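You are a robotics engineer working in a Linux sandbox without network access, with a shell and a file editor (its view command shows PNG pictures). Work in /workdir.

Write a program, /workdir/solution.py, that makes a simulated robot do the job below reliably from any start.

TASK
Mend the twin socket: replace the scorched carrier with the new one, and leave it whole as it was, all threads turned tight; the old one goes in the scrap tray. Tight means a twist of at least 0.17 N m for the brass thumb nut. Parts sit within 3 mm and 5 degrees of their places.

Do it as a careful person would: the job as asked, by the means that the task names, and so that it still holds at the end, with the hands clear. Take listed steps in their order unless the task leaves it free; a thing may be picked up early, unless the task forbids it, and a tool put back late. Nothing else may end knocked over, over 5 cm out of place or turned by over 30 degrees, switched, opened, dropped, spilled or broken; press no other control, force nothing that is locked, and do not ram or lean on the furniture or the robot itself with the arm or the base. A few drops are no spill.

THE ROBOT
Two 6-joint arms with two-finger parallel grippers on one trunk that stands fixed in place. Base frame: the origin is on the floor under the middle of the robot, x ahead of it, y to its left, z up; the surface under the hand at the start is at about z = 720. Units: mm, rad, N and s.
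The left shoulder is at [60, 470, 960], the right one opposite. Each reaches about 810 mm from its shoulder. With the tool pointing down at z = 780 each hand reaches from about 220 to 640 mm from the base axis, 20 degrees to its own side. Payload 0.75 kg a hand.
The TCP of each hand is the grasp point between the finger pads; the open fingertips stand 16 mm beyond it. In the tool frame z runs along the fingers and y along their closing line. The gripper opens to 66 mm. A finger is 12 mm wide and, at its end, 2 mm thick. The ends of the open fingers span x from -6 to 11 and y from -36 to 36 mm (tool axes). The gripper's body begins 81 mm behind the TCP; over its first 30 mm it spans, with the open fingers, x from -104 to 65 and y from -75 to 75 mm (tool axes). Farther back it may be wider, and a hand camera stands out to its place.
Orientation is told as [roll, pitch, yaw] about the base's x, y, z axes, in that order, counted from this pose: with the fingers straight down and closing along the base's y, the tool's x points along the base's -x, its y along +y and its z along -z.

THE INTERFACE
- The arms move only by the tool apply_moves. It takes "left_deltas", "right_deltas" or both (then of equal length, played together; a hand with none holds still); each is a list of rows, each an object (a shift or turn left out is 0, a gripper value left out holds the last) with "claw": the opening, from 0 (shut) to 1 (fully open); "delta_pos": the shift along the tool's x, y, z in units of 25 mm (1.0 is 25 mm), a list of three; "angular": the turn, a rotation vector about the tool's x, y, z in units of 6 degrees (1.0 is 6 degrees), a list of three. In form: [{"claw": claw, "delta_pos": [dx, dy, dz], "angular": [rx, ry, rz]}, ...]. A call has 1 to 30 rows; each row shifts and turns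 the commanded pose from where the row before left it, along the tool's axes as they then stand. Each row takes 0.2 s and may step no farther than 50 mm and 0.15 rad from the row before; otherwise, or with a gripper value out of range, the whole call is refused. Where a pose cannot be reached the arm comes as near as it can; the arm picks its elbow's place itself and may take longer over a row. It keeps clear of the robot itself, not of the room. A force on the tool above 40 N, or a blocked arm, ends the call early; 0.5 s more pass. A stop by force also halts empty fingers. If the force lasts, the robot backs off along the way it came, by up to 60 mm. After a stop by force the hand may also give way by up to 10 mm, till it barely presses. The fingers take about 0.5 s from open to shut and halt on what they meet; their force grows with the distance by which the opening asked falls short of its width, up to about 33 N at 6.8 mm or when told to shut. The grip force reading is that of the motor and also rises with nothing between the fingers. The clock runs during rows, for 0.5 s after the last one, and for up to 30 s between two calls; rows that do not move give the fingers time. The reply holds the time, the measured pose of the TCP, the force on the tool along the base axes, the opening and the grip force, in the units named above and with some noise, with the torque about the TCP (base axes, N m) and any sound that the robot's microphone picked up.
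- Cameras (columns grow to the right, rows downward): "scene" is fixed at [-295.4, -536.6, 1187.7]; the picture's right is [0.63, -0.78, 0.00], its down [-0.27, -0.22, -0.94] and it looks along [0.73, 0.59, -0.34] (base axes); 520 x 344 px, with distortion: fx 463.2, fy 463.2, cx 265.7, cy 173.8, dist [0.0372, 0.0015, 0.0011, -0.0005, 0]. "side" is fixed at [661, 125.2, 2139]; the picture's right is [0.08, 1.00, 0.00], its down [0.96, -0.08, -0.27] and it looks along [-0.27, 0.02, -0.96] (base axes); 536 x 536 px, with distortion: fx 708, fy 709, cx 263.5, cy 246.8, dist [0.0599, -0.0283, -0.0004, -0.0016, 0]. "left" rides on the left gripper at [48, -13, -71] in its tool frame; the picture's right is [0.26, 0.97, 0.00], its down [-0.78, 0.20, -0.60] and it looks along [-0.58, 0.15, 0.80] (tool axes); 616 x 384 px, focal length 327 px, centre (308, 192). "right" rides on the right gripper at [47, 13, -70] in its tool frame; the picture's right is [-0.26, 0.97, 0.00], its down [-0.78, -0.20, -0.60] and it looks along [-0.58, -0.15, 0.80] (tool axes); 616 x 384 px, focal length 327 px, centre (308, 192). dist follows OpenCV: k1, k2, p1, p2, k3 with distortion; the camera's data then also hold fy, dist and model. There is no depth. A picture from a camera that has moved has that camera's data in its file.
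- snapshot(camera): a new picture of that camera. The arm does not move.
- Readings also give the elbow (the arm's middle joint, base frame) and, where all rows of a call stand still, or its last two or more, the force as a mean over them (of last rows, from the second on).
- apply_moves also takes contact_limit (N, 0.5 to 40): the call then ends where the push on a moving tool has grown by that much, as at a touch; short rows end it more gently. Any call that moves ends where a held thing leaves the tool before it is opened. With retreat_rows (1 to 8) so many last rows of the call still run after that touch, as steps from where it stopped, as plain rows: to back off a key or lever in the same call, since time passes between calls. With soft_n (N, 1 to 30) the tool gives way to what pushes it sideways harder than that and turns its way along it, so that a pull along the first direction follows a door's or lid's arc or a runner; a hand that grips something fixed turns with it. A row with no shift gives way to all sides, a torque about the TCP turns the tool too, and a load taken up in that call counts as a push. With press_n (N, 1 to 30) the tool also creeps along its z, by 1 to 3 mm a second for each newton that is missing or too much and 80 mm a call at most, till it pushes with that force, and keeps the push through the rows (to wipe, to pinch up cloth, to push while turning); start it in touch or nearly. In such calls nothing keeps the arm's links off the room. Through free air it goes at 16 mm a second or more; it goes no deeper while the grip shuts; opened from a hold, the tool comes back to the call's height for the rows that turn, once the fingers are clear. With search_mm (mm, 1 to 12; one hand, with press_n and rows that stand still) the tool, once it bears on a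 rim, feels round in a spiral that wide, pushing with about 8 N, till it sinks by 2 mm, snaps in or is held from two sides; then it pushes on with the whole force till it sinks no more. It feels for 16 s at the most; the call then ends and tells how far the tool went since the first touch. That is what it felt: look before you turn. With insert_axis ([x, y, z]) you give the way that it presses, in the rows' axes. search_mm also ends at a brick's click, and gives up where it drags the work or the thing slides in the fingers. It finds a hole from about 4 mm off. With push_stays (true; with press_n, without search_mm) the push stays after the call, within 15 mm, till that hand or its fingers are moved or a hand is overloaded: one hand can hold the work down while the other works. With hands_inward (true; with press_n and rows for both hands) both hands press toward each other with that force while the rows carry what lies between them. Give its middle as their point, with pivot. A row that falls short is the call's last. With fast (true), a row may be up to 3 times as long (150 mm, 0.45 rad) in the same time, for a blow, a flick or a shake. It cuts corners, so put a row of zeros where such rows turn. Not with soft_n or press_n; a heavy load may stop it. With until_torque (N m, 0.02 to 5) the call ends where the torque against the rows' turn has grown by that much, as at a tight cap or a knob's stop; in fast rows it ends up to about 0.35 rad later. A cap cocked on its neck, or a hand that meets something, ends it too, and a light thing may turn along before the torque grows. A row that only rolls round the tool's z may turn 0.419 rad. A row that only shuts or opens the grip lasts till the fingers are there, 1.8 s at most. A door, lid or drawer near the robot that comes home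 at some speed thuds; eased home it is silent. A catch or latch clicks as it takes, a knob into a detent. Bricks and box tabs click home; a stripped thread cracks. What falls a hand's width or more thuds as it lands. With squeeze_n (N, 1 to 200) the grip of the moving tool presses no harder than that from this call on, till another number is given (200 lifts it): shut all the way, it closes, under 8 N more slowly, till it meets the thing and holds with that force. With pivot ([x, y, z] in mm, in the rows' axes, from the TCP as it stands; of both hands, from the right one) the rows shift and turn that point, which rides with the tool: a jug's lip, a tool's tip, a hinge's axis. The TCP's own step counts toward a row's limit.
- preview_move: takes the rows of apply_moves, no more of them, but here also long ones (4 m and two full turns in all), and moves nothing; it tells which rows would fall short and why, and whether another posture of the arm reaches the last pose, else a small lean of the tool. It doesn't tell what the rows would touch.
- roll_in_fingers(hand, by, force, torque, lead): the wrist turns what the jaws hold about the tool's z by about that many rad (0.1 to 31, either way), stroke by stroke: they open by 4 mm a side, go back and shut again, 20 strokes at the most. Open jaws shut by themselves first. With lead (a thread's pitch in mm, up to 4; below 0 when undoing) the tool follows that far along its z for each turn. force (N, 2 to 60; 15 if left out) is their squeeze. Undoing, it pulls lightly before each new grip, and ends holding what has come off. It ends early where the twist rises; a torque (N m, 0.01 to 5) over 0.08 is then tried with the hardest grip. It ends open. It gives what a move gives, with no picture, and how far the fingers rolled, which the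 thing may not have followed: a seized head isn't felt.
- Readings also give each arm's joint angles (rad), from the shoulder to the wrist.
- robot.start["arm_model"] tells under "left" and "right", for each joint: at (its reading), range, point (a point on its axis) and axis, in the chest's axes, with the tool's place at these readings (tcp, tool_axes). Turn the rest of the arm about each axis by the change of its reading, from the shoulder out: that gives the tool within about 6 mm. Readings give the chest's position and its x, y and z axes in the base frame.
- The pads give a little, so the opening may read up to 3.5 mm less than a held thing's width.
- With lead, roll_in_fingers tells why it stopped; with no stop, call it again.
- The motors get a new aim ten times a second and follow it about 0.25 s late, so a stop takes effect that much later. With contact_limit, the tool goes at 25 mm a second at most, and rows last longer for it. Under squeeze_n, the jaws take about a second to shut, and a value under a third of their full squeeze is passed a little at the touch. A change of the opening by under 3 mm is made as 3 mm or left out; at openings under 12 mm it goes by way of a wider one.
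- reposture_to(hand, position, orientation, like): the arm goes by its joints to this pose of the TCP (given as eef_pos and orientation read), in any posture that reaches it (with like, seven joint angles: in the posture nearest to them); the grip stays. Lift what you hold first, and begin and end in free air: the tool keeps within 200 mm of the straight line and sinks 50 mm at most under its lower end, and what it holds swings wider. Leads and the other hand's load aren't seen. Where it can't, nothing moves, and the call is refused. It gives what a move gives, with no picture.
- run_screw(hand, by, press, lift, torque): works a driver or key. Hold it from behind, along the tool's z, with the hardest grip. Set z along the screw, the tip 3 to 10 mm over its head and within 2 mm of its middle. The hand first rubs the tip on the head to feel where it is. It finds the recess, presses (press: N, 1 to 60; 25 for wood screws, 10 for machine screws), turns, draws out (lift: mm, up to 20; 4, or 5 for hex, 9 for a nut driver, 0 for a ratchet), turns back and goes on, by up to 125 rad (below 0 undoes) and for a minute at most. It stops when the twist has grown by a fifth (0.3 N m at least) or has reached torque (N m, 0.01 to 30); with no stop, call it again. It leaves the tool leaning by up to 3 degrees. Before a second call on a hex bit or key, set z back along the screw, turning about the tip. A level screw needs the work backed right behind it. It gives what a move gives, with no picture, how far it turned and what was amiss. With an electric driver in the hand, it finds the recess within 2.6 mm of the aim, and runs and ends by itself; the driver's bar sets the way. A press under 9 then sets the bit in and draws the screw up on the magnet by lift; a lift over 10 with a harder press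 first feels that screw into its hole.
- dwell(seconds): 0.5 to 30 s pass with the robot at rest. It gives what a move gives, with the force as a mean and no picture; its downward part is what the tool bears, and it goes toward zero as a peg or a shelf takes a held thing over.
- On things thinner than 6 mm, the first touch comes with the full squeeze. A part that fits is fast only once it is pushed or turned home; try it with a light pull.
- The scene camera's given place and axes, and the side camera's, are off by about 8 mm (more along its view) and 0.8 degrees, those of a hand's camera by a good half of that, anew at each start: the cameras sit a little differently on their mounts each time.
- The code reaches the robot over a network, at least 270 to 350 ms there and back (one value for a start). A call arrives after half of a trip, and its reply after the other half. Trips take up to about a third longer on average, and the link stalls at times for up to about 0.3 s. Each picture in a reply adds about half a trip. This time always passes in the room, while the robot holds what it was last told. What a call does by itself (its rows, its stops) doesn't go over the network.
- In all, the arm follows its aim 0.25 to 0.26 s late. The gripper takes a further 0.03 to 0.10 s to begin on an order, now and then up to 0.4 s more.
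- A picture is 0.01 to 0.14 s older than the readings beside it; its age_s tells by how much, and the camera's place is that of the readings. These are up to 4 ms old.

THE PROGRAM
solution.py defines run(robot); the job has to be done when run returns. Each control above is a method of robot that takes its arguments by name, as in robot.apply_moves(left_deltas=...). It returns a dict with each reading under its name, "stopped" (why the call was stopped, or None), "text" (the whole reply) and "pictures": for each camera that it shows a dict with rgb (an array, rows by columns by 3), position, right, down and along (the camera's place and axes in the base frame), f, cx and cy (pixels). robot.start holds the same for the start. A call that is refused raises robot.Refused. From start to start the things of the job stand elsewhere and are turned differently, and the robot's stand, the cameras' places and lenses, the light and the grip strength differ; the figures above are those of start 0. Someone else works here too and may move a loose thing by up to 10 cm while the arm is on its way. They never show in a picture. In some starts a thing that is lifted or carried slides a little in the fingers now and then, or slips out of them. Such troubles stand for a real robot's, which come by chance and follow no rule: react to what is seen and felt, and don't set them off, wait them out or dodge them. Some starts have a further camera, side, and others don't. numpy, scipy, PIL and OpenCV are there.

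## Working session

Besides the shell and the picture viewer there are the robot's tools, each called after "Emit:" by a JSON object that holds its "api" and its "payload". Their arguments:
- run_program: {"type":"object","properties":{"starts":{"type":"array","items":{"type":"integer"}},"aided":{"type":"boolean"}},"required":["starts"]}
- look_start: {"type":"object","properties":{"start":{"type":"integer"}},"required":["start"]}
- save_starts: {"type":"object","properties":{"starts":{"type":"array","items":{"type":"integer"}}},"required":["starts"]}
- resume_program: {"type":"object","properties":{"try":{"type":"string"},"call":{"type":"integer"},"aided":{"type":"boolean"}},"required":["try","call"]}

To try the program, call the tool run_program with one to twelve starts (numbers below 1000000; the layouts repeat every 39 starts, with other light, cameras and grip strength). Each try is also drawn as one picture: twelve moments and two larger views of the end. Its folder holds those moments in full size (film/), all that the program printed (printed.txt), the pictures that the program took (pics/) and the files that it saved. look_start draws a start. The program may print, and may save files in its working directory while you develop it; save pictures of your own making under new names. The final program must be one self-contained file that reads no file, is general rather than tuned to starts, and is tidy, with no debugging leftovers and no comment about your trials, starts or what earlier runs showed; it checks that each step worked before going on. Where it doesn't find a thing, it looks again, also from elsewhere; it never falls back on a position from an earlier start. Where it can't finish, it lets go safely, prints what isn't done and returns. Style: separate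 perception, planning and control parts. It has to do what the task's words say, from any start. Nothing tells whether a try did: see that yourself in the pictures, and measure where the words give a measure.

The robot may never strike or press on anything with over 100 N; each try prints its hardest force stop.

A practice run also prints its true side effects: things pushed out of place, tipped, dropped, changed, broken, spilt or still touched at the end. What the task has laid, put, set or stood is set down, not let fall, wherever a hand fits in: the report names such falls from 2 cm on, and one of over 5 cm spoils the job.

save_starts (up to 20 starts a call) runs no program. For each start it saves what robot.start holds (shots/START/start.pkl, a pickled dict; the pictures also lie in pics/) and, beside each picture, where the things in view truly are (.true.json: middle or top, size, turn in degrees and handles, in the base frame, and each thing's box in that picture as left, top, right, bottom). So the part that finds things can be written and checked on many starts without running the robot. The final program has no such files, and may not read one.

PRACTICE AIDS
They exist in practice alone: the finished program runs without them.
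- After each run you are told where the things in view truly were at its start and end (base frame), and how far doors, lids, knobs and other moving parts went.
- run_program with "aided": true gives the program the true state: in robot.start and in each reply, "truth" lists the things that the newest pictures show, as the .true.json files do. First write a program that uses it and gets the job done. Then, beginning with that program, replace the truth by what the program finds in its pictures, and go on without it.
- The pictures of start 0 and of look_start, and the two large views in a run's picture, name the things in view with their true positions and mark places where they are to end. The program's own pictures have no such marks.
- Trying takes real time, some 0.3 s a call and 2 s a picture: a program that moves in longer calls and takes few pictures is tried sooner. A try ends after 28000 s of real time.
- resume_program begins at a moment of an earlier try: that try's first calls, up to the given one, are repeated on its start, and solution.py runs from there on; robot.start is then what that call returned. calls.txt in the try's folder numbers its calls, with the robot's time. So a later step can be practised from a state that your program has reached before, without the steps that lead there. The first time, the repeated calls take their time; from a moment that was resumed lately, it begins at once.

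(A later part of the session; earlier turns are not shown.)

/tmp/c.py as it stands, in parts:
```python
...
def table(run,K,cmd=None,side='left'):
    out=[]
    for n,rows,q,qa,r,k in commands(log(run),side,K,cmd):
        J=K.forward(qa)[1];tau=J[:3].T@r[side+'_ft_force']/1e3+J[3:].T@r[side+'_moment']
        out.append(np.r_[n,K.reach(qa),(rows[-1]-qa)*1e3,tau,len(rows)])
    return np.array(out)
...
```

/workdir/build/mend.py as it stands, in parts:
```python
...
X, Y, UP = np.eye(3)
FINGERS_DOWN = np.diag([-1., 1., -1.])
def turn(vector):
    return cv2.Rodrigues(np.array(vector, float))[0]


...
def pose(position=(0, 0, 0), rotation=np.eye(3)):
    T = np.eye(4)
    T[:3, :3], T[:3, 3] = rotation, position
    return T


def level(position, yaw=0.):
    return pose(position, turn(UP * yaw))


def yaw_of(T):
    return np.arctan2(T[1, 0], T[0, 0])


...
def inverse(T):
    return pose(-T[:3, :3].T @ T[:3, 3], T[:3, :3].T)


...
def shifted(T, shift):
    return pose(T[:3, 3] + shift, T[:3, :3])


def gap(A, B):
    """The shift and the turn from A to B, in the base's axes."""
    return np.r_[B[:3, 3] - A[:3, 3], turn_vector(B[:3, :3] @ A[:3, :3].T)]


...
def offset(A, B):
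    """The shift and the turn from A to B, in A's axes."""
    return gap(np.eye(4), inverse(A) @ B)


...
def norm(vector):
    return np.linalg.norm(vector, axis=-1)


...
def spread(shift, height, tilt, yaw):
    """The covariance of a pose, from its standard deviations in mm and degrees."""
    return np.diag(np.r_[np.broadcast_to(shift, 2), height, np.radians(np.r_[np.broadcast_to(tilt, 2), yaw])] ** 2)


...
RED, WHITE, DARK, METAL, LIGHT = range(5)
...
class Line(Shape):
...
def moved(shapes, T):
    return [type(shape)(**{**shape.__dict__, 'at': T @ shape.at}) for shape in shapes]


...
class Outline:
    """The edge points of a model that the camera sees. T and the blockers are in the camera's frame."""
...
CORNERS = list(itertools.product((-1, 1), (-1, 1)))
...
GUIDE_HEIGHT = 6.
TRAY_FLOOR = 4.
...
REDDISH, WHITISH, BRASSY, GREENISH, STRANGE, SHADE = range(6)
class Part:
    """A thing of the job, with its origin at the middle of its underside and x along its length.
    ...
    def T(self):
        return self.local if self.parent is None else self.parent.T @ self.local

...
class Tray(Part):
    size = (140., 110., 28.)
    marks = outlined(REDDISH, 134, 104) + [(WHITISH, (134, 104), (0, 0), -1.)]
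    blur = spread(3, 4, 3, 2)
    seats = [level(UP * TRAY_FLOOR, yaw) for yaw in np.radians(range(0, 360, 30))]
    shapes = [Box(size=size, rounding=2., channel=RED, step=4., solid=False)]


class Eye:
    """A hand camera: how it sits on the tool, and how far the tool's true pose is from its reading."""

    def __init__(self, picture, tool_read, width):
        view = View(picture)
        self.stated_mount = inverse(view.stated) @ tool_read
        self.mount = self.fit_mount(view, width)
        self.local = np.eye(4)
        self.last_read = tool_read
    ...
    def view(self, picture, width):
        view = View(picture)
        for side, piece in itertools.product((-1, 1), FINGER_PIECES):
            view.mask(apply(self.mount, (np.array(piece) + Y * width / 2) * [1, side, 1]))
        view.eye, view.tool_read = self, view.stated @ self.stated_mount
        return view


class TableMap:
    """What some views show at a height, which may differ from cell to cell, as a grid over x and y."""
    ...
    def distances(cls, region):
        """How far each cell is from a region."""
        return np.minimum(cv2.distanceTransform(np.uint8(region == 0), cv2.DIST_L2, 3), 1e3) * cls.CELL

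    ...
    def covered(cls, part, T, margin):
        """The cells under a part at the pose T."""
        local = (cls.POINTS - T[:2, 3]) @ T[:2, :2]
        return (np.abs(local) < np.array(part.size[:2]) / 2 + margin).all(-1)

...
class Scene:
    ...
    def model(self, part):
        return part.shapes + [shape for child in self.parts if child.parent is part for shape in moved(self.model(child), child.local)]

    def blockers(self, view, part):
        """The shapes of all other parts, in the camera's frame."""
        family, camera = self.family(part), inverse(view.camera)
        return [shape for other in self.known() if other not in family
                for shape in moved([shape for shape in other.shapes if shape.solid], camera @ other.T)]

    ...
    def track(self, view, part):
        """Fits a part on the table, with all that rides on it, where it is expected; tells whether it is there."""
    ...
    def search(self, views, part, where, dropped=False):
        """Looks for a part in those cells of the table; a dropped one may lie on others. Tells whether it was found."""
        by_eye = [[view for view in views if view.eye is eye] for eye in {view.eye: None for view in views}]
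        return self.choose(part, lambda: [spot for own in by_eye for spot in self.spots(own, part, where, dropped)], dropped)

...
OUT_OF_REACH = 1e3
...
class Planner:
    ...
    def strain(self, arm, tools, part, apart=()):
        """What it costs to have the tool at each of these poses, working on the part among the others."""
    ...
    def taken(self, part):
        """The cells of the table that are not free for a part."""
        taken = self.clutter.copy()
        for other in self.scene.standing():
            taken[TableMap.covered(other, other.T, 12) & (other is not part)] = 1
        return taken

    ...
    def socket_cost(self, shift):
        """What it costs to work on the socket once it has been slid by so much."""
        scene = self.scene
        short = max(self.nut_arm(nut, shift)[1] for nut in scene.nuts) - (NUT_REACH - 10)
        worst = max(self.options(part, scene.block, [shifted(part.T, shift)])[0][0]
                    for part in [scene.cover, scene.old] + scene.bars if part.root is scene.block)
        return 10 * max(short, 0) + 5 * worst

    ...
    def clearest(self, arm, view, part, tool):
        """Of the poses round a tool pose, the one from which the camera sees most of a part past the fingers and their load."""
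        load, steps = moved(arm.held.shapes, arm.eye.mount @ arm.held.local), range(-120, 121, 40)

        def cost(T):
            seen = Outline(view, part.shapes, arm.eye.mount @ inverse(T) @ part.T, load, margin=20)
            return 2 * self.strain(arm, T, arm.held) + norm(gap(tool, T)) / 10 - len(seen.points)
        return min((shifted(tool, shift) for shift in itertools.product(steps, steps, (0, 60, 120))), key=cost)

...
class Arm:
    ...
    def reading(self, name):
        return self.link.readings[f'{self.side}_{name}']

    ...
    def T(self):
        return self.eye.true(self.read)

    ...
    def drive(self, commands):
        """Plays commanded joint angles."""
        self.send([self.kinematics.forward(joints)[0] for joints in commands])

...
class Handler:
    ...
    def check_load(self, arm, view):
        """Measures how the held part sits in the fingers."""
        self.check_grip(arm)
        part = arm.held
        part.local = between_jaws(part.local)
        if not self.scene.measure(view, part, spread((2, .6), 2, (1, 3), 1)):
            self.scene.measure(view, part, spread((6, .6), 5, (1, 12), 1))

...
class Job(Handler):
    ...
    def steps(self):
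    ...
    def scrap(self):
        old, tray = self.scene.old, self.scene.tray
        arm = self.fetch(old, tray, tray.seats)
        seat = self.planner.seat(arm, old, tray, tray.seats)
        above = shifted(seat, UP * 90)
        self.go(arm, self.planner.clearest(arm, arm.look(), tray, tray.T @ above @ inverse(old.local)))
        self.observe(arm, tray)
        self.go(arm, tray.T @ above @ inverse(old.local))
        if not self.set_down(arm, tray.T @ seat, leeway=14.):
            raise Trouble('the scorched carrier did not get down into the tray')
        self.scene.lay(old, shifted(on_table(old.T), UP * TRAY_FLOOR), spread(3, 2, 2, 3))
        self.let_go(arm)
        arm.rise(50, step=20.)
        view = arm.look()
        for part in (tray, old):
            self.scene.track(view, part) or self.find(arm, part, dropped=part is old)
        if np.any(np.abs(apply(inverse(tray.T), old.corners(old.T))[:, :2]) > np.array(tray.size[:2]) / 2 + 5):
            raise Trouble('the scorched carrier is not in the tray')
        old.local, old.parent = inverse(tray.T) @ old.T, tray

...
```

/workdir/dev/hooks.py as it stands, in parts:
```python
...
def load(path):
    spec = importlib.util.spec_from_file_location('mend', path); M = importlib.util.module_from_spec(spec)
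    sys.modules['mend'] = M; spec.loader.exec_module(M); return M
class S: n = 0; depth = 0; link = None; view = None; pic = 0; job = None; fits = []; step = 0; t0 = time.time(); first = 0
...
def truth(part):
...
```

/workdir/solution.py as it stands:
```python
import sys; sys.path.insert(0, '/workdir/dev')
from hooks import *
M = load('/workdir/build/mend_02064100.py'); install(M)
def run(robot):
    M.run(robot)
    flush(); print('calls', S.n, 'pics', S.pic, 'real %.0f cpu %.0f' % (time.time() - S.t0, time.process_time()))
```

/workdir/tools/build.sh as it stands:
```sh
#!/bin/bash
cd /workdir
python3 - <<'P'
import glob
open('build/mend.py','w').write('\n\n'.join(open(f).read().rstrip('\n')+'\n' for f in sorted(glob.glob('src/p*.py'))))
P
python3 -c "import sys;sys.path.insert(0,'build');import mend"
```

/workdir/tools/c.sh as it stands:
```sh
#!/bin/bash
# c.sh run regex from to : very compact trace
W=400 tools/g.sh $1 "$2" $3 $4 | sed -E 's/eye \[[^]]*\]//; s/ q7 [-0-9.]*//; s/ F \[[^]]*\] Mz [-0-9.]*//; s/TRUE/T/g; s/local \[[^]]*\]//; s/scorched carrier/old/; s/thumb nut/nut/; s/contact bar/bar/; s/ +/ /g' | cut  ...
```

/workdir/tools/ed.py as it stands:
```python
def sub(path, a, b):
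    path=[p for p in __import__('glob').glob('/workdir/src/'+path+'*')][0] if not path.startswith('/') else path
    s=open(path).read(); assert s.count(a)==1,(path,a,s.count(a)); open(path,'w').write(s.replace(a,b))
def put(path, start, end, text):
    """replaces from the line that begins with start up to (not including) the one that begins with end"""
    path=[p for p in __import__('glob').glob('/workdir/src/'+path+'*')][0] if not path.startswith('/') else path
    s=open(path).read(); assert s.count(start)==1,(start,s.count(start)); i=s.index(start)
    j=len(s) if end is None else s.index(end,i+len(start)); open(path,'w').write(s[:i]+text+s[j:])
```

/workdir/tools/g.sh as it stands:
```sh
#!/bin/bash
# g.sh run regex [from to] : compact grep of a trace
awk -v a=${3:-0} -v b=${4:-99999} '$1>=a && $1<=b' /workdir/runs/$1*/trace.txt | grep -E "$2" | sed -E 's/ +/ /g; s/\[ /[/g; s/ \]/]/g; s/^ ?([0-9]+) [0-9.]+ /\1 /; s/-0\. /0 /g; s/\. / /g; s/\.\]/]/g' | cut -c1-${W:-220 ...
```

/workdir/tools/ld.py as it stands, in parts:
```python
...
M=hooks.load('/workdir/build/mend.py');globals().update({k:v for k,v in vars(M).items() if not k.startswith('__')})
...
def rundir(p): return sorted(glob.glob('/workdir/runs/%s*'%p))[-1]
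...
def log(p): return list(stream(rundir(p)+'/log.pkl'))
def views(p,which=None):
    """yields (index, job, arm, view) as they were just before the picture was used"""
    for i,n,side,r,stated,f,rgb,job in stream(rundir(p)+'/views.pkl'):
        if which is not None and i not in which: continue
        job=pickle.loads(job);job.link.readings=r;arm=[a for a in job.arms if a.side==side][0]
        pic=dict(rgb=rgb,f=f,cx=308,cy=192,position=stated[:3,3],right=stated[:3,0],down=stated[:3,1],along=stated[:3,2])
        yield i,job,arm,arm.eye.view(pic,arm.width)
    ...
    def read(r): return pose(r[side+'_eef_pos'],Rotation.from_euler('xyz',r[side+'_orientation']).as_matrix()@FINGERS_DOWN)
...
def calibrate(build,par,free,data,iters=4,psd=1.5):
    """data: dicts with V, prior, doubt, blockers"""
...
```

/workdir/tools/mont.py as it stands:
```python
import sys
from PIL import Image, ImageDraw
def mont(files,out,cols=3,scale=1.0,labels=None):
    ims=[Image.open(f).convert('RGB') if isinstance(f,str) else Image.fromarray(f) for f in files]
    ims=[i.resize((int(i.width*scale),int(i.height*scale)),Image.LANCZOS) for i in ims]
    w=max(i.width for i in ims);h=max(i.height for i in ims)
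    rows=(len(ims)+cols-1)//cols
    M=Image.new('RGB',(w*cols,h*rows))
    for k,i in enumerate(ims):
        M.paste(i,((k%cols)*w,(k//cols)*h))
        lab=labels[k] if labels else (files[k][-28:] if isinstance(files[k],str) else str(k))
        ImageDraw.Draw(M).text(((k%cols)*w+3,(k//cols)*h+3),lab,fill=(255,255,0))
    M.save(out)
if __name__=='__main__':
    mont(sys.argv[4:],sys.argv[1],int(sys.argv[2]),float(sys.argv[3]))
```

View /tmp/m.png

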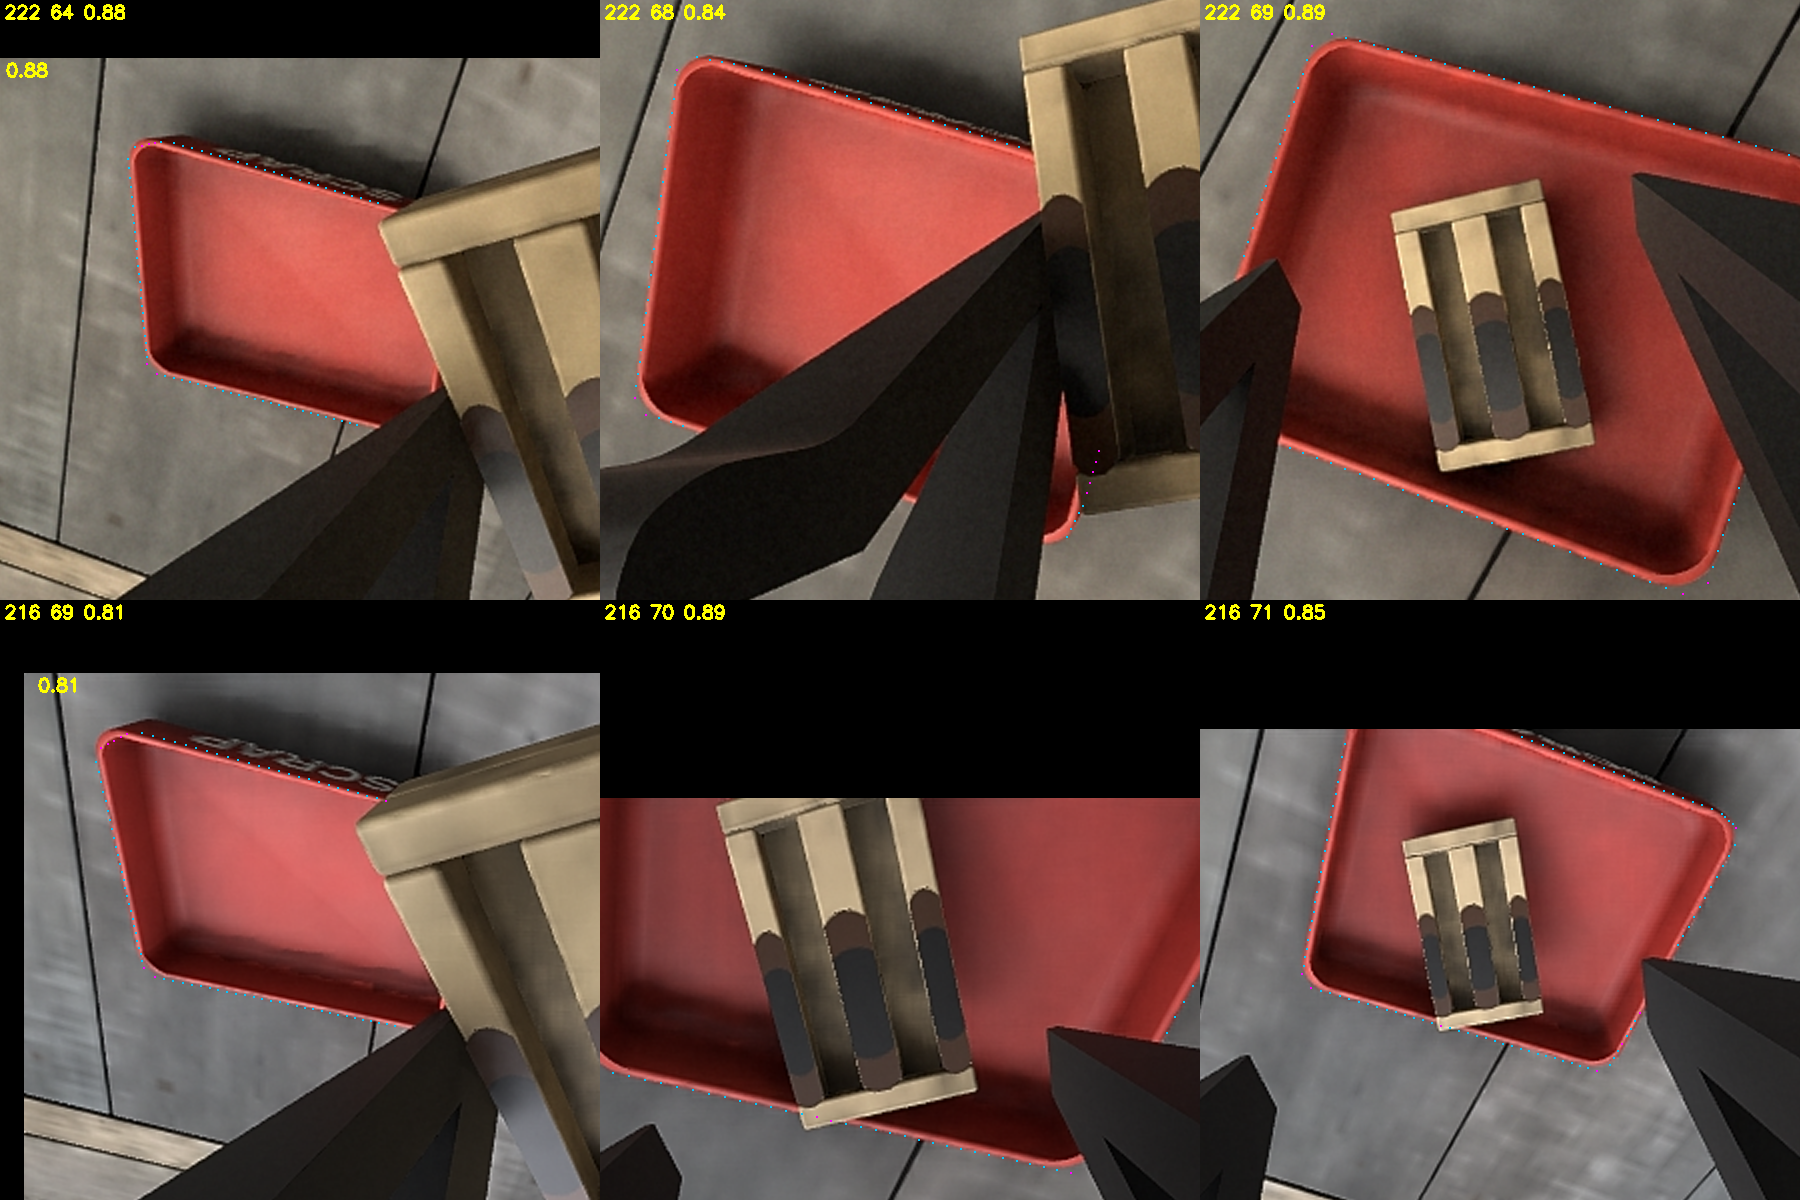

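```bash
cd /workdir; sed -n 10,24p dev/hooks.py | cut -c1-220; cat > /tmp/t.py <<'E'
exec(open('tools/ld.py').read())
import re
def build(p):
    a,b,h=p['a'],p['b'],p['h']
    return ([Line(a=(-a+10,s*b,h),b=(a-10,s*b,h),out=s*Y,channel=RED,step=4.) for s in (-1,1)]
           +[Line(a=(s*a,-b+10,h),b=(s*a,b-10,h),out=s*X,channel=RED,step=4.) for s in (-1,1)])
data=[]
for s in range(212,224):
    run='047_start%d'%s
    L=open(rundir(run)+'/trace.txt').read().split('\n');idx=[];last=None
    for l in L:
        m=re.search(r' look (\d+) ',l)
        if m: last=int(m.group(1))
        if 'track scrap tray' in l: idx.append(last)
    for i,job,arm,v in views(run,idx):
        sc=job.scene
        bl=sc.blockers(v,sc.tray)
        data.append(dict(V=v,prior=inverse(v.camera)@sc.tray.T,doubt=spread(8,2,.8,3),blockers=bl,s=s,i=i))
print(len(data))
M.YELLOW=YELLOW=-1
import tools.ld if False else None
E
sed -i '$d' /tmp/t.py; cat >> /tmp/t.py <<'E'
p=calibrate(build,dict(a=70,b=55,h=27),['a','b'],data,iters=4,psd=3)
for d in data: print(d['s'],d['i'],d['fit'].count,offset(d['prior'],d['T'])[:3])
E
python3 /tmp/t.py
```

```text
NAMES = {'socket': 'socket block', 'cover': 'socket cover', 'thumb nut': 'brass thumb nut'}
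def tr(*a):
    t = S.link.readings['time_s'] if S.link else 0
    with open('trace.txt', 'a') as f: print('%4d %6.1f' % (S.n, t), ' ' * S.depth, *a, file=f)
def truth(part):
    ts = [t for t in S.link.readings.get('truth', []) if t['name'] == NAMES.get(part.name, part.name) and 'centre' in t]
    if not ts or part.root.local is None: return ''
    T = part.T; c = T[:3, 3] + T[:3, 2] * (37 if part.name == 'socket' else part.size[2] / 2)
    if part.attitude is not None: T = T @ part.frame
    t = min(ts, key=lambda t: np.linalg.norm(c - t['centre']))
    dy = (np.degrees(np.arctan2(T[1, 0], T[0, 0])) - t['yaw'] + 90) % 180 - 90
    if part.attitude is not None or t['tilt'] > 30: return 'A%s TRUE %s y%d t%d err %s %.1f' % (part.attitude, [int(v) for v in t['centre']], t['yaw'], t['tilt'], c - t['centre'], dy)
    return 'TRUE %s y%d t%d err %s %.1f' % ([int(v) for v in t['centre']], t['yaw'], t['tilt'], c - t['centre'], dy)
def fmt(a):
    if isinstance(a, np.ndarray): return str(a[:3, 3] if a.shape == (4, 4) else a) if a.size <= 16 else '..'
26
{'a': (70.37, 0.17), 'b': (55.24, 0.14)}
share [np.float64(0.91), np.float64(0.88), np.float64(0.73), np.float64(0.97), np.float64(0.87), np.float64(0.95), np.float64(0.95), np.float64(0.97), np.float64(0.97), np.float64(0.95), np.float64(0.72), np.float64(0.99), np.float64(0.78), np.float64(0.99), np.float64(0.97), np.float64(0.99), np.float64(0.9), np.float64(0.99), np.float64(0.91), np.float64(0.99), np.float64(0.99), np.float64(0.9), np.float64(0.8), np.float64(0.98), np.float64(0.32), np.float64(0.88)]
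212 58 69 [-3.  -1.7  0.2]
212 59 56 [-3.4  1.2 -1.8]
213 58 41 [-9.3 27.9  1.1]
213 59 66 [0.3 4.8 0.6]
214 60 48 [ 9.2 -5.2 -0.8]
214 61 69 [ 2.4 -0.7  1.6]
215 93 41 [13.8  4.5  3. ]
215 94 61 [ 0.9  1.1 -1.4]
216 69 74 [ 1.8  6.7 -0.8]
216 70 55 [ 8.8 10.7  2.4]
217 63 9 [-0.1  9.1 -0.7]
217 64 48 [-12.5   4.5  -0.5]
218 64 56 [-2.   7.2 -0.9]
218 65 51 [ 1.3 11.3 -0.8]
219 61 48 [ 0.4  6.  -0.1]
219 62 65 [ 0.1  1.2 -0.1]
220 63 64 [-13.1  -3.5  -8.1]
220 64 52 [3.9 5.6 0.1]
221 60 51 [ 5.4 15.3 -1.5]
221 61 63 [-2.1  0.8 -1.3]
222 64 70 [ 8.5  7.4 -0.4]
222 66 71 [4.9 7.4 4. ]
222 68 58 [-2.8  6.1 -0.7]
222 69 74 [-1.3  2.2  3.4]
223 65 59 [-8.5 19.7  0.9]
223 66 76 [ 1.  -0.6 -3.1]
```

```bash
cd /workdir; cp build/mend.py /tmp/mend_047.py; cat > /tmp/e.py <<'E'
exec(open('tools/ed.py').read())
put('p2','    blur = spread(3, 4, 3, 2)','class Eye:','''    blur = spread(1, 1.5, 1, .7)
    seats = [level(UP * TRAY_FLOOR, np.radians(yaw + half_turn)) for yaw in (0, -20, 20, 90) for half_turn in (0, 180)]
    shapes = ([Line(a=(-60, side * 55.2, 27), b=(60, side * 55.2, 27), out=side * Y, channel=RED, step=4.) for side in (-1, 1)]
              + [Line(a=(side * 70.3, -45, 27), b=(side * 70.3, 45, 27), out=side * X, channel=RED, step=4.) for side in (-1, 1)])


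''')
sub('p5','leeway=14.','leeway=9.')
sub('p5',"np.array(tray.size[:2]) / 2 + 5)","np.array(tray.size[:2]) / 2 - 2)")
E
python3 /tmp/e.py; tools/build.sh; cat > /tmp/t.py <<'E'
exec(open('tools/ld.py').read())
import re
for run in ['047_start%d'%s for s in range(212,224)]+['045_start%d'%s for s in range(200,212)]:
    L=open(rundir(run)+'/trace.txt').read().split('\n');idx=[];last=None
    for l in L:
        m=re.search(r' look (\d+) ',l)
        if m: last=int(m.group(1))
        if 'track scrap tray' in l: idx.append(last)
    vs=[];out=''
    for i,job,arm,v in views(run,list(range(8))+(idx[:2] if '047' in run else [])):
        hooks.S.link=job.link;sc=job.scene
        if i<8:
            vs.append((v,arm.side))
            if i<7: continue
            eyes={a.side:a.eye for a in job.arms}
            for w,side in vs: w.eye=eyes[side]
            vs=[w for w,_ in vs]
            tr=[t for r in log(run)[:40] for t in r[3].get('truth',[]) if t['name']=='scrap tray' and 'centre' in t]
            ok=sc.search(vs,sc.block,job.planner.range) and sc.search(vs,sc.tray,job.planner.range)
            out+='%s survey %s %s |'%(run[-3:],ok,ok and tr and (sc.tray.T[:2,3]-tr[0]['centre'][:2]))
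        else:
            if arm.held: job.check_load(arm,v)
            ok=sc.track(v,sc.tray)
            out+=' %d %s %s old %s |'%(i,ok,hooks.truth(sc.tray).split('err')[-1],hooks.truth(sc.old).split('err')[-1])
    print(out)
E
python3 /tmp/t.py
```

```text
212 survey True [-12.   -5.5] | 58 True  [1.4 7.8 0.1] -0.2 old  [-0.7  3.2 -2.3] -0.8 | 59 True  [0.1 4.8 0.1] -0.8 old  [-0.9  2.7  0.5] -1.4 |
213 survey True [ -8.5 -28.1] | 58 True  [13.8  5.6  0.1] 1.0 old  [ 5.3  6.7 -2.1] 0.5 | 59 True  [8.7 7.6 0.1] 1.3 old  [4.6 8.1 0.5] -0.1 |
214 survey True [ 30.7 -21. ] | 60 True  [ 5.7 -1.4  0.1] 0.1 old  [-1.7  1.2  1.5] 0.4 | 61 True  [ 2.7 -1.1  0.1] 0.5 old  [-0.6  0.8  0.5] 0.4 |
215 survey True [-5.3 -9.3] | 93 True  [-2.4  0.9  0. ] -2.0 old  [-3.8 -1.9 -2. ] -2.1 | 94 True  [-2.4  0.3  0. ] -1.1 old  [-2.3 -1.3  0.5] -1.1 |
216 survey True [-0.4 -4.8] | 69 True  [1.7 1.3 0.1] -0.1 old  [0.5 1.2 0.9] -0.3 | 70 True  [3. 1. 0.] -0.8 old  [ -2.    3.7 -11.5] -0.1 |
217 survey True [ 25.  -23.1] | 63 True  [-2.1 15.3  0. ] 1.1 old  [-1.8 -7.7 -0.1] 0.5 | 64 True  [-1.2 -3.3  0. ] 0.2 old  [-2.1 -5.4  0.5] 1.0 |
218 survey True [-1.6 -4.2] | 64 True  [4.6 1.3 0.1] -0.3 old  [-5.4 -4.1  0.9] -1.5 | 65 True  [-1.8 -1.9  0.1] -1.0 old  [-5.3 -5.   0.5] -1.4 |
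219 survey True [-3.9 -3.2] | 61 True  [3.3 1.8 0.1] 0.7 old  [4.1 0.1 0.9] 0.1 | 62 True  [3.1 1.8 0.1] 0.6 old  [3.1 1.1 0.5] -0.2 |
220 survey True [14.3 -3.2] | 63 True  [ 4.9 -2.3  0. ] -0.2 old  [2.3 1.9 2.9] 0.6 | 64 True  [2.7 1.4 0. ] -0.0 old  [-0.2  5.1  0.5] 0.6 |
221 survey True [ 6.4 -0.8] | 60 True  [2.2 1.3 0. ] 1.7 old  [ 1.9 -0.4 -0.9] 1.9 | 61 True  [ 2.  -0.2  0. ] 1.4 old  [0.2 0.4 0.5] 2.7 |
222 survey True [ 6.8 -4.6] | 64 True  [8.7 5.1 0.1] 0.6 old  [5.7 5.2 0.7] 0.8 | 66 True  [9.4 2.6 0.1] 0.4 old  [6.4 6.8 3.9] -0.0 |
223 survey True [  3.5 -11.9] | 65 True  [-2.6 11.6  0.1] 1.0 old  [ 2.4 10.8 -5.7] 0.2 | 66 True  [-0.8 11.2  0. ] 0.4 old  [ 4.8 11.8  0.5] 0.3 |
200 survey True [8.6 1.3] |
201 survey True [-11.6   7.6] |
202 survey True [-7.8 12.5] |
203 survey True [-9.1  2.3] |
204 survey True [ 2.4 -2.6] |
205 survey True [-5.1 -0.4] |
206 survey True [ 17.6 -25.6] |
207 survey True [ 6.5 -9.2] |
208 survey True [ 7.6 -8.2] |
209 survey True [  4.2 -14.5] |
210 survey True [-10.3 -11.5] |
211 survey True [2.  5.4] |
```

```bash
cd /workdir; cat > /tmp/e.py <<'E'
exec(open('tools/ed.py').read())
sub('p3','''            seen = Outline(view, part.shapes, arm.eye.mount @ inverse(T) @ part.T, load, margin=20)
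            return 2 * self.strain(arm, T, arm.held) + norm(gap(tool, T)) / 10 - len(seen.points)
''','''            normals = Outline(view, part.shapes, arm.eye.mount @ inverse(T) @ part.T, load, margin=20).normal
            return self.strain(arm, T, arm.held) + norm(gap(tool, T)) / 20 - np.linalg.eigvalsh(normals.T @ normals)[0]
''')
sub('p3','the camera sees most of a part past the fingers and their load.','the camera best sees both sides of a corner past the load.')
E
python3 /tmp/e.py; tools/build.sh; cat > /tmp/t.py <<'E'
exec(open('tools/ld.py').read())
import re
for s in range(212,224):
    run='047_start%d'%s
    L=open(rundir(run)+'/trace.txt').read().split('\n');idx=[];last=None
    for l in L:
        m=re.search(r' look (\d+) ',l)
        if m: last=int(m.group(1))
        if 'track scrap tray' in l: idx.append(last)
    for i,job,arm,v in views(run,[idx[0]-1]):
        sc=job.scene
        seat=job.planner.seat(arm,sc.old,sc.tray,sc.tray.seats)
        tool=sc.tray.T@shifted(seat,UP*90)@inverse(sc.old.local)
        T=job.planner.clearest(arm,v,sc.tray,tool)
        O=Outline(v,sc.tray.shapes,arm.eye.mount@inverse(T)@sc.tray.T,moved(sc.old.shapes,arm.eye.mount@sc.old.local))
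        print(s,'seat %d'%np.degrees(yaw_of(seat)),gap(tool,T)[:3],len(O.points),'strain %.1f %.1f'%(job.planner.strain(arm,T,sc.old),job.planner.strain(arm,sc.tray.T@seat@inverse(sc.old.local),sc.old,[sc.tray])),np.linalg.eigvalsh(O.normal.T@O.normal))
E
python3 /tmp/t.py; W=170 tools/c.sh 047_start219 "measure bar" | tail -8; python3 - <<'E'
import ast,re,collections
src=open('/workdir/build/mend.py').read();t=ast.parse(src)
names=collections.Counter(re.findall(r'[A-Za-z_]\w*',src))
defs=set()
for n in ast.walk(t):
    if isinstance(n,(ast.FunctionDef,ast.ClassDef)): defs.add(n.name)
    if isinstance(n,ast.Name) and isinstance(n.ctx,ast.Store): defs.add(n.id)
    if isinstance(n,ast.Attribute) and isinstance(n.ctx,ast.Store): defs.add(n.attr)
    if isinstance(n,ast.arg): defs.add(n.arg)
    if isinstance(n,ast.alias): defs.add(n.asname or n.name)
print('once:',[d for d in defs if names[d]<2])
L=src.split('\n');print(len(L),'long',[(i+1,len(l)) for i,l in enumerate(L) if len(l)>130], sum(len(l)>120 for l in L))
print([l for l in L if re.search(r'\b(start|trial|run \d|debug|truth|TODO)\b',l) ])
E
```

```text
212 seat -20 [ 80. -80.  60.] 59 strain 0.5 0.0 [22.9 36.1]
213 seat -20 [40.  0.  0.] 42 strain 3.9 1.0 [15.1 26.9]
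214 seat 20 [120. 120. 120.] 81 strain 1.3 0.5 [33.7 47.3]
215 seat 0 [  0. -40.   0.] 46 strain 5.0 1.2 [20. 26.]
216 seat 160 [-120.    0.   60.] 53 strain 0.0 0.1 [22. 31.]
217 seat 90 [-120.  -40.   60.] 55 strain 3.9 1.9 [23.8 31.2]
218 seat -90 [-120.  -40.   60.] 61 strain 0.0 0.0 [28.1 32.9]
219 seat 160 [-80. -40.   0.] 48 strain 0.0 0.0 [23. 25.]
220 seat 90 [ 120. -120.    0.] 63 strain 0.2 0.2 [27.6 35.4]
221 seat 160 [-120.  120.  120.] 91 strain 0.3 0.0 [39.5 51.5]
222 seat 160 [-80.   0.   0.] 49 strain 0.0 0.0 [22.9 26.1]
223 seat -160 [40.  0.  0.] 43 strain 3.5 1.5 [14.2 28.8]
once: ['run']
2036 long [(735, 135), (805, 138), (849, 135), (853, 133), (999, 131), (1020, 137), (1037, 131), (1156, 132), (1614, 131), (1683, 132), (1716, 133)] 53
['    def __init__(self, start, side):', "        model, chest = start['arm_model'][side], pose(start['chest position'], nearest_turn(np.array(start['chest axes']).T))", '        self.robot, self.readings = robot, robot.start', '        start = arm.T', '        arm.line(shifted(start, shift), 5., free=False, push=6.)', '        self.scene.lay(part, shifted(part.T, gap(start, arm.T)[:3] * [1, 1, 0]), spread(8, .2, .3, 10))']
```

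```bash
cd /workdir; W=170 tools/c.sh 047_start219 "measure.*bar" | tail -7; awk 'length>126 {print FILENAME": "$0}' src/*.py | cut -c5-6,18-
```

```text
366 measure bar ok 0.83/82 d [0.3 0.1 -0.6 -0.5 0 0] T [478, 157, 782] y-75 t0 err [-0.3 -0.9 -0.3] -0.1
372 measure bar ok 0.82/84 d [-0.3 0 0.5 -0.6 0.1 -0] T [480, 156, 772] y-75 t1 err [-0.4 -0.7 0.2] -0.4
383 measure bar ok 0.71/103 d [0.2 0 0.4 -0.1 -0.5 -0.1] T [478, 157, 758] y-75 t0 err [-0.1 -0.6 0.3] -0.2
401 measure bar ok 0.85/82 d [0.5 0 1.4 0.2 -0.7 -0.1] T [292, 46, 754] y-76 t1 err [0.7 -0.5 1.7] -0.0
406 measure bar ok 0.85/83 d [0.3 0.2 -0.2 0.1 0 -0] T [460, 152, 782] y-75 t0 err [-0.1 -0.7 0.6] -0.1
410 measure bar ok 0.82/84 d [-0.2 -0.1 0.2 -0.3 0.2 -0] T [461, 151, 771] y-75 t1 err [0.3 -0.7 -0.7] -0.2
422 measure bar ok 0.76/102 d [0.1 0.2 -0.3 0.3 0.1 0] T [459, 152, 758] y-75 t0 err [0.7 -0.5 -0.3] -0.3
p1:         uv = (self.uv + np.array([-1.2, 0, 1.2])[:, None, None] * self.along)[:, :, None] + self.normal[:, None] * steps[:, None]
p2            self.turns, self.leans, self.easy_lean = Part.turns if attitude == 1 else kind.turns, np.radians([0, 20, 40, -48]), .6
p2              + [Box((x * 29.6, y * 23.1, 20), size=(19.5, 2.6, GUIDE_HEIGHT), rounding=.8, channel=WHITE) for x, y in CORNERS]
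p2    shapes = ([Line(a=(-60, side * 55.2, 27), b=(60, side * 55.2, 27), out=side * Y, channel=RED, step=4.) for side in (-1, 1)]
p2              + [Line(a=(side * 70.3, -45, 27), b=(side * 70.3, 45, 27), out=side * X, channel=RED, step=4.) for side in (-1, 1)])
p2        """The x at which the table ends toward the robot, going by its shade, from an x that lies on it and over a span of y."""
p2        shades = np.array([np.median(row[keep]) if keep.sum() > 20 else 0 for row, keep in zip(self.kinds[..., SHADE], plain)])
p2        return part.shapes + [shape for child in self.parts if child.parent is part for shape in moved(self.model(child), child.local)]
p2        """The level poses at which the views of one eye show something like the part: weight, pose and the best view of it."""
p2            best = max(views, key=lambda view: len(Outline(view, model, inverse(view.camera) @ T).points) / norm(gap(T, view.camera)[:3]))
p2                    found.append((weight * (fit.score - .2 * fit.count), attitude, view, fit, T, spread(100, height, tilt, 30)))
p3y: HAND_BALLS = np.array([(8, 39, -44, 32), (8, -39, -44, 32), (0, 42, -88, 43), (0, -42, -88, 43), (-86, 0, -113, 36), (48, 0, -84, 24)])
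p3y: HAND_BODY = np.array(list(itertools.product((-104, -62, -20, 22, 65), (-75, -38, 0, 38, 75), (-81,))) + [(48, 0, -52), (70, 0, -66)])
p3y:         strange |= (TableMap.distances(strange) < 15) & (table.kinds[..., SHADE] < .6 * np.median(table.kinds[beyond == 0, SHADE]))
p3y:         cost = sum(np.maximum(excess, 0) ** 2 for excess in ((distance - 520) / 30, (.7 - bend) / .2, (15 - room) / 4)) + .05 * roll ** 2
p3y:             strain = 0 if onto is None else self.strain(arm, np.array(goals)[:, None] @ poses, part, [part.root, onto.root]).min(0)
p3y:         """Of equal seats for a held part, the one that suits the arm best and has the camera look toward what it goes onto."""
p3y:             preference += np.clip((620 + part.size[0] / 2 - np.maximum(*self.distance.values())) / 10, 0, 3 + part.size[0] / 20)
p3y:             return norm(shift) + self.socket_cost(shift) + .3 * taken[TableMap.covered(block, shifted(block.T, shift), 5)].sum()
p3y:         return min((turn(UP * yaw) @ X * length for yaw in np.radians(range(0, 360, 20)) for length in range(10, 130, 8)), key=cost)
p4:         return pose(self.reading('eef_pos'), Rotation.from_euler('xyz', self.reading('orientation')).as_matrix() @ FINGERS_DOWN)
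p4:             self.drive([joints + step + middle + np.sign(step) * half + (extra * sides).sum(0)] * 3 + [joints + step + middle])
p5      """Draws a part toward where it can be gripped, with the shut fingertips on its top; tells whether a hand could do that."""
p5      """Turns a fallen part back up, a quarter turn at a time, by a grip that leans one way and is set down leaning the other."""
p5          if arm and part.held_well and self.planner.strain(arm, np.array(goals) @ inverse(part.local), part).min() < OUT_OF_REACH:
```

```bash
cd /workdir; cp build/mend.py /tmp/before.py; cat > /tmp/e.py <<'E'
exec(open('tools/ed.py').read())
def wrap(p,a,b,indent): sub(p,a+' '+b,a+'\n'+' '*indent+b)
sub('p1',"uv = (self.uv + np.array([-1.2, 0, 1.2])[:, None, None] * self.along)[:, :, None] + self.normal[:, None] * steps[:, None]",
 "uv = ((self.uv + np.array([-1.2, 0, 1.2])[:, None, None] * self.along)[:, :, None]\n              + self.normal[:, None] * steps[:, None])")
sub('p2',"self.turns, self.leans, self.easy_lean = Part.turns if attitude == 1 else kind.turns, np.radians([0, 20, 40, -48]), .6",
 "self.turns = Part.turns if attitude == 1 else kind.turns\n            self.leans, self.easy_lean = np.radians([0, 20, 40, -48]), .6")
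wrap('p2',"size=(19.5, 2.6, GUIDE_HEIGHT), rounding=.8, channel=WHITE)","for x, y in CORNERS]",17)
wrap('p2',"out=side * Y, channel=RED, step=4.)","for side in (-1, 1)]",15)
wrap('p2',"out=side * X, channel=RED, step=4.)","for side in (-1, 1)])",17)
sub('p2',"The x at which the table ends toward the robot, going by its shade, from an x that lies on it and over a span of y.","The x at which the table's shade ends toward the robot, from an x that lies on it and over a span of y.")
wrap('p2',"if keep.sum() > 20 else 0","for row, keep in zip(self.kinds",27)
wrap('p2',"[shape for child in self.parts if child.parent is part","for shape in moved(self.model(child)",30)
sub('p2',"The level poses at which the views of one eye show something like the part: weight, pose and the best view of it.","Where the views of one eye show something like the part: a weight, a level pose and the best view of it.")
wrap('p2',"len(Outline(view, model, inverse(view.camera) @ T).points)","/ norm(gap(T, view.camera)[:3]))",23)
wrap('p2',"attitude, view, fit, T,","spread(100, height, tilt, 30)))",34)
wrap('p3',"(0, -42, -88, 43),","(-86, 0, -113, 36)",23)
wrap('p3',"(-75, -38, 0, 38, 75), (-81,)))","+ [(48, 0, -52)",21)
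sub('p3',"strange |= (TableMap.distances(strange) < 15) & (table.kinds[..., SHADE] < .6 * np.median(table.kinds[beyond == 0, SHADE]))",
 "dark = table.kinds[..., SHADE] < .6 * np.median(table.kinds[beyond == 0, SHADE])\n        strange |= (TableMap.distances(strange) < 15) & dark")
sub('p3',"cost = sum(np.maximum(excess, 0) ** 2 for excess in ((distance - 520) / 30, (.7 - bend) / .2, (15 - room) / 4)) + .05 * roll ** 2",
 "excesses = (distance - 520) / 30, (.7 - bend) / .2, (15 - room) / 4\n        cost = sum(np.maximum(excess, 0) ** 2 for excess in excesses) + .05 * roll ** 2")
sub('p3',"strain = 0 if onto is None else self.strain(arm, np.array(goals)[:, None] @ poses, part, [part.root, onto.root]).min(0)",
 "strain = 0\n            if onto is not None:\n                strain = self.strain(arm, np.array(goals)[:, None] @ poses, part, [part.root, onto.root]).min(0)")
sub('p3',"Of equal seats for a held part, the one that suits the arm best and has the camera look toward what it goes onto.","Of equal seats for a held part, the one that suits the arm best, with the camera facing what it goes onto.")
sub('p3',"preference += np.clip((620 + part.size[0] / 2 - np.maximum(*self.distance.values())) / 10, 0, 3 + part.size[0] / 20)",
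 "shared = 620 + part.size[0] / 2 - np.maximum(*self.distance.values())\n            preference += np.clip(shared / 10, 0, 3 + part.size[0] / 20)")
sub('p3',"return norm(shift) + self.socket_cost(shift) + .3 * taken[TableMap.covered(block, shifted(block.T, shift), 5)].sum()",
 "crowding = taken[TableMap.covered(block, shifted(block.T, shift), 5)].sum()\n            return norm(shift) + self.socket_cost(shift) + .3 * crowding")
sub('p3',"return min((turn(UP * yaw) @ X * length for yaw in np.radians(range(0, 360, 20)) for length in range(10, 130, 8)), key=cost)",
 "shifts = (turn(UP * yaw) @ X * length for yaw in np.radians(range(0, 360, 20)) for length in range(10, 130, 8))\n        return min(shifts, key=cost)")
sub('p4',"return pose(self.reading('eef_pos'), Rotation.from_euler('xyz', self.reading('orientation')).as_matrix() @ FINGERS_DOWN)",
 "rotation = Rotation.from_euler('xyz', self.reading('orientation')).as_matrix()\n        return pose(self.reading('eef_pos'), rotation @ FINGERS_DOWN)")
sub('p4',"self.drive([joints + step + middle + np.sign(step) * half + (extra * sides).sum(0)] * 3 + [joints + step + middle])",
 "resting = joints + step + middle\n            self.drive([resting + np.sign(step) * half + (extra * sides).sum(0)] * 3 + [resting])")
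sub('p5',"Draws a part toward where it can be gripped, with the shut fingertips on its top; tells whether a hand could do that.","Draws a part to where it can be gripped, with the shut fingertips on its top; tells whether a hand could.")
sub('p5',"Turns a fallen part back up, a quarter turn at a time, by a grip that leans one way and is set down leaning the other.","Turns a fallen part up by quarter turns: the hand takes it leaning one way and sets it down leaning the other.")
sub('p5',"""            if arm and part.held_well and self.planner.strain(arm, np.array(goals) @ inverse(part.local), part).min() < OUT_OF_REACH:
                return arm
""","""            if arm and part.held_well:
                if self.planner.strain(arm, np.array(goals) @ inverse(part.local), part).min() < OUT_OF_REACH:
                    return arm
""")
E
python3 /tmp/e.py; tools/build.sh; python3 - <<'E'
import ast,difflib
a,b=(ast.unparse(ast.parse(open(f).read())).split('\n') for f in ('/tmp/before.py','/workdir/build/mend.py'))
for l in difflib.unified_diff(a,b,lineterm='',n=0):
    if not l.startswith('@@') and '"""' not in l: print(l[0],l[1:].strip()[:150])
E
cp build/mend.py solution.py; cp solution.py /tmp/mend_048.py; grep -nE "open\(|import |pickle|print" solution.py
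```

```text
- --
+ ++
- self.turns, self.leans, self.easy_lean = (Part.turns if attitude == 1 else kind.turns, np.radians([0, 20, 40, -48]), 0.6)
+ self.turns = Part.turns if attitude == 1 else kind.turns
+ self.leans, self.easy_lean = (np.radians([0, 20, 40, -48]), 0.6)
- strange |= (TableMap.distances(strange) < 15) & (table.kinds[..., SHADE] < 0.6 * np.median(table.kinds[beyond == 0, SHADE]))
+ dark = table.kinds[..., SHADE] < 0.6 * np.median(table.kinds[beyond == 0, SHADE])
+ strange |= (TableMap.distances(strange) < 15) & dark
- cost = sum((np.maximum(excess, 0) ** 2 for excess in ((distance - 520) / 30, (0.7 - bend) / 0.2, (15 - room) / 4))) + 0.05 * roll ** 2
+ excesses = ((distance - 520) / 30, (0.7 - bend) / 0.2, (15 - room) / 4)
+ cost = sum((np.maximum(excess, 0) ** 2 for excess in excesses)) + 0.05 * roll ** 2
- strain = 0 if onto is None else self.strain(arm, np.array(goals)[:, None] @ poses, part, [part.root, onto.root]).min(0)
+ strain = 0
+ if onto is not None:
+ strain = self.strain(arm, np.array(goals)[:, None] @ poses, part, [part.root, onto.root]).min(0)
- preference += np.clip((620 + part.size[0] / 2 - np.maximum(*self.distance.values())) / 10, 0, 3 + part.size[0] / 20)
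+ shared = 620 + part.size[0] / 2 - np.maximum(*self.distance.values())
+ preference += np.clip(shared / 10, 0, 3 + part.size[0] / 20)
- return norm(shift) + self.socket_cost(shift) + 0.3 * taken[TableMap.covered(block, shifted(block.T, shift), 5)].sum()
- return min((turn(UP * yaw) @ X * length for yaw in np.radians(range(0, 360, 20)) for length in range(10, 130, 8)), key=cost)
+ crowding = taken[TableMap.covered(block, shifted(block.T, shift), 5)].sum()
+ return norm(shift) + self.socket_cost(shift) + 0.3 * crowding
+ shifts = (turn(UP * yaw) @ X * length for yaw in np.radians(range(0, 360, 20)) for length in range(10, 130, 8))
+ return min(shifts, key=cost)
- return pose(self.reading('eef_pos'), Rotation.from_euler('xyz', self.reading('orientation')).as_matrix() @ FINGERS_DOWN)
+ rotation = Rotation.from_euler('xyz', self.reading('orientation')).as_matrix()
+ return pose(self.reading('eef_pos'), rotation @ FINGERS_DOWN)
- self.drive([joints + step + middle + np.sign(step) * half + (extra * sides).sum(0)] * 3 + [joints + step + middle])
+ resting = joints + step + middle
+ self.drive([resting + np.sign(step) * half + (extra * sides).sum(0)] * 3 + [resting])
- if arm and part.held_well and (self.planner.strain(arm, np.array(goals) @ inverse(part.local), part).min() < OUT_OF_REACH):
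- return arm
+ if arm and part.held_well:
+ if self.planner.strain(arm, np.array(goals) @ inverse(part.local), part).min() < OUT_OF_REACH:
+ return arm
6:import itertools
7:from contextlib import contextmanager, suppress
8:from functools import partial
10:import cv2
11:import numpy as np
12:from scipy.ndimage import map_coordinates
13:from scipy.spatial.transform import Rotation
2031:                print(f'Trying again: {trouble}.')
2054:            print(f'Cannot {name}: {reason}. Not done: ' + '; '.join(name for name, _ in steps[index:]))
```

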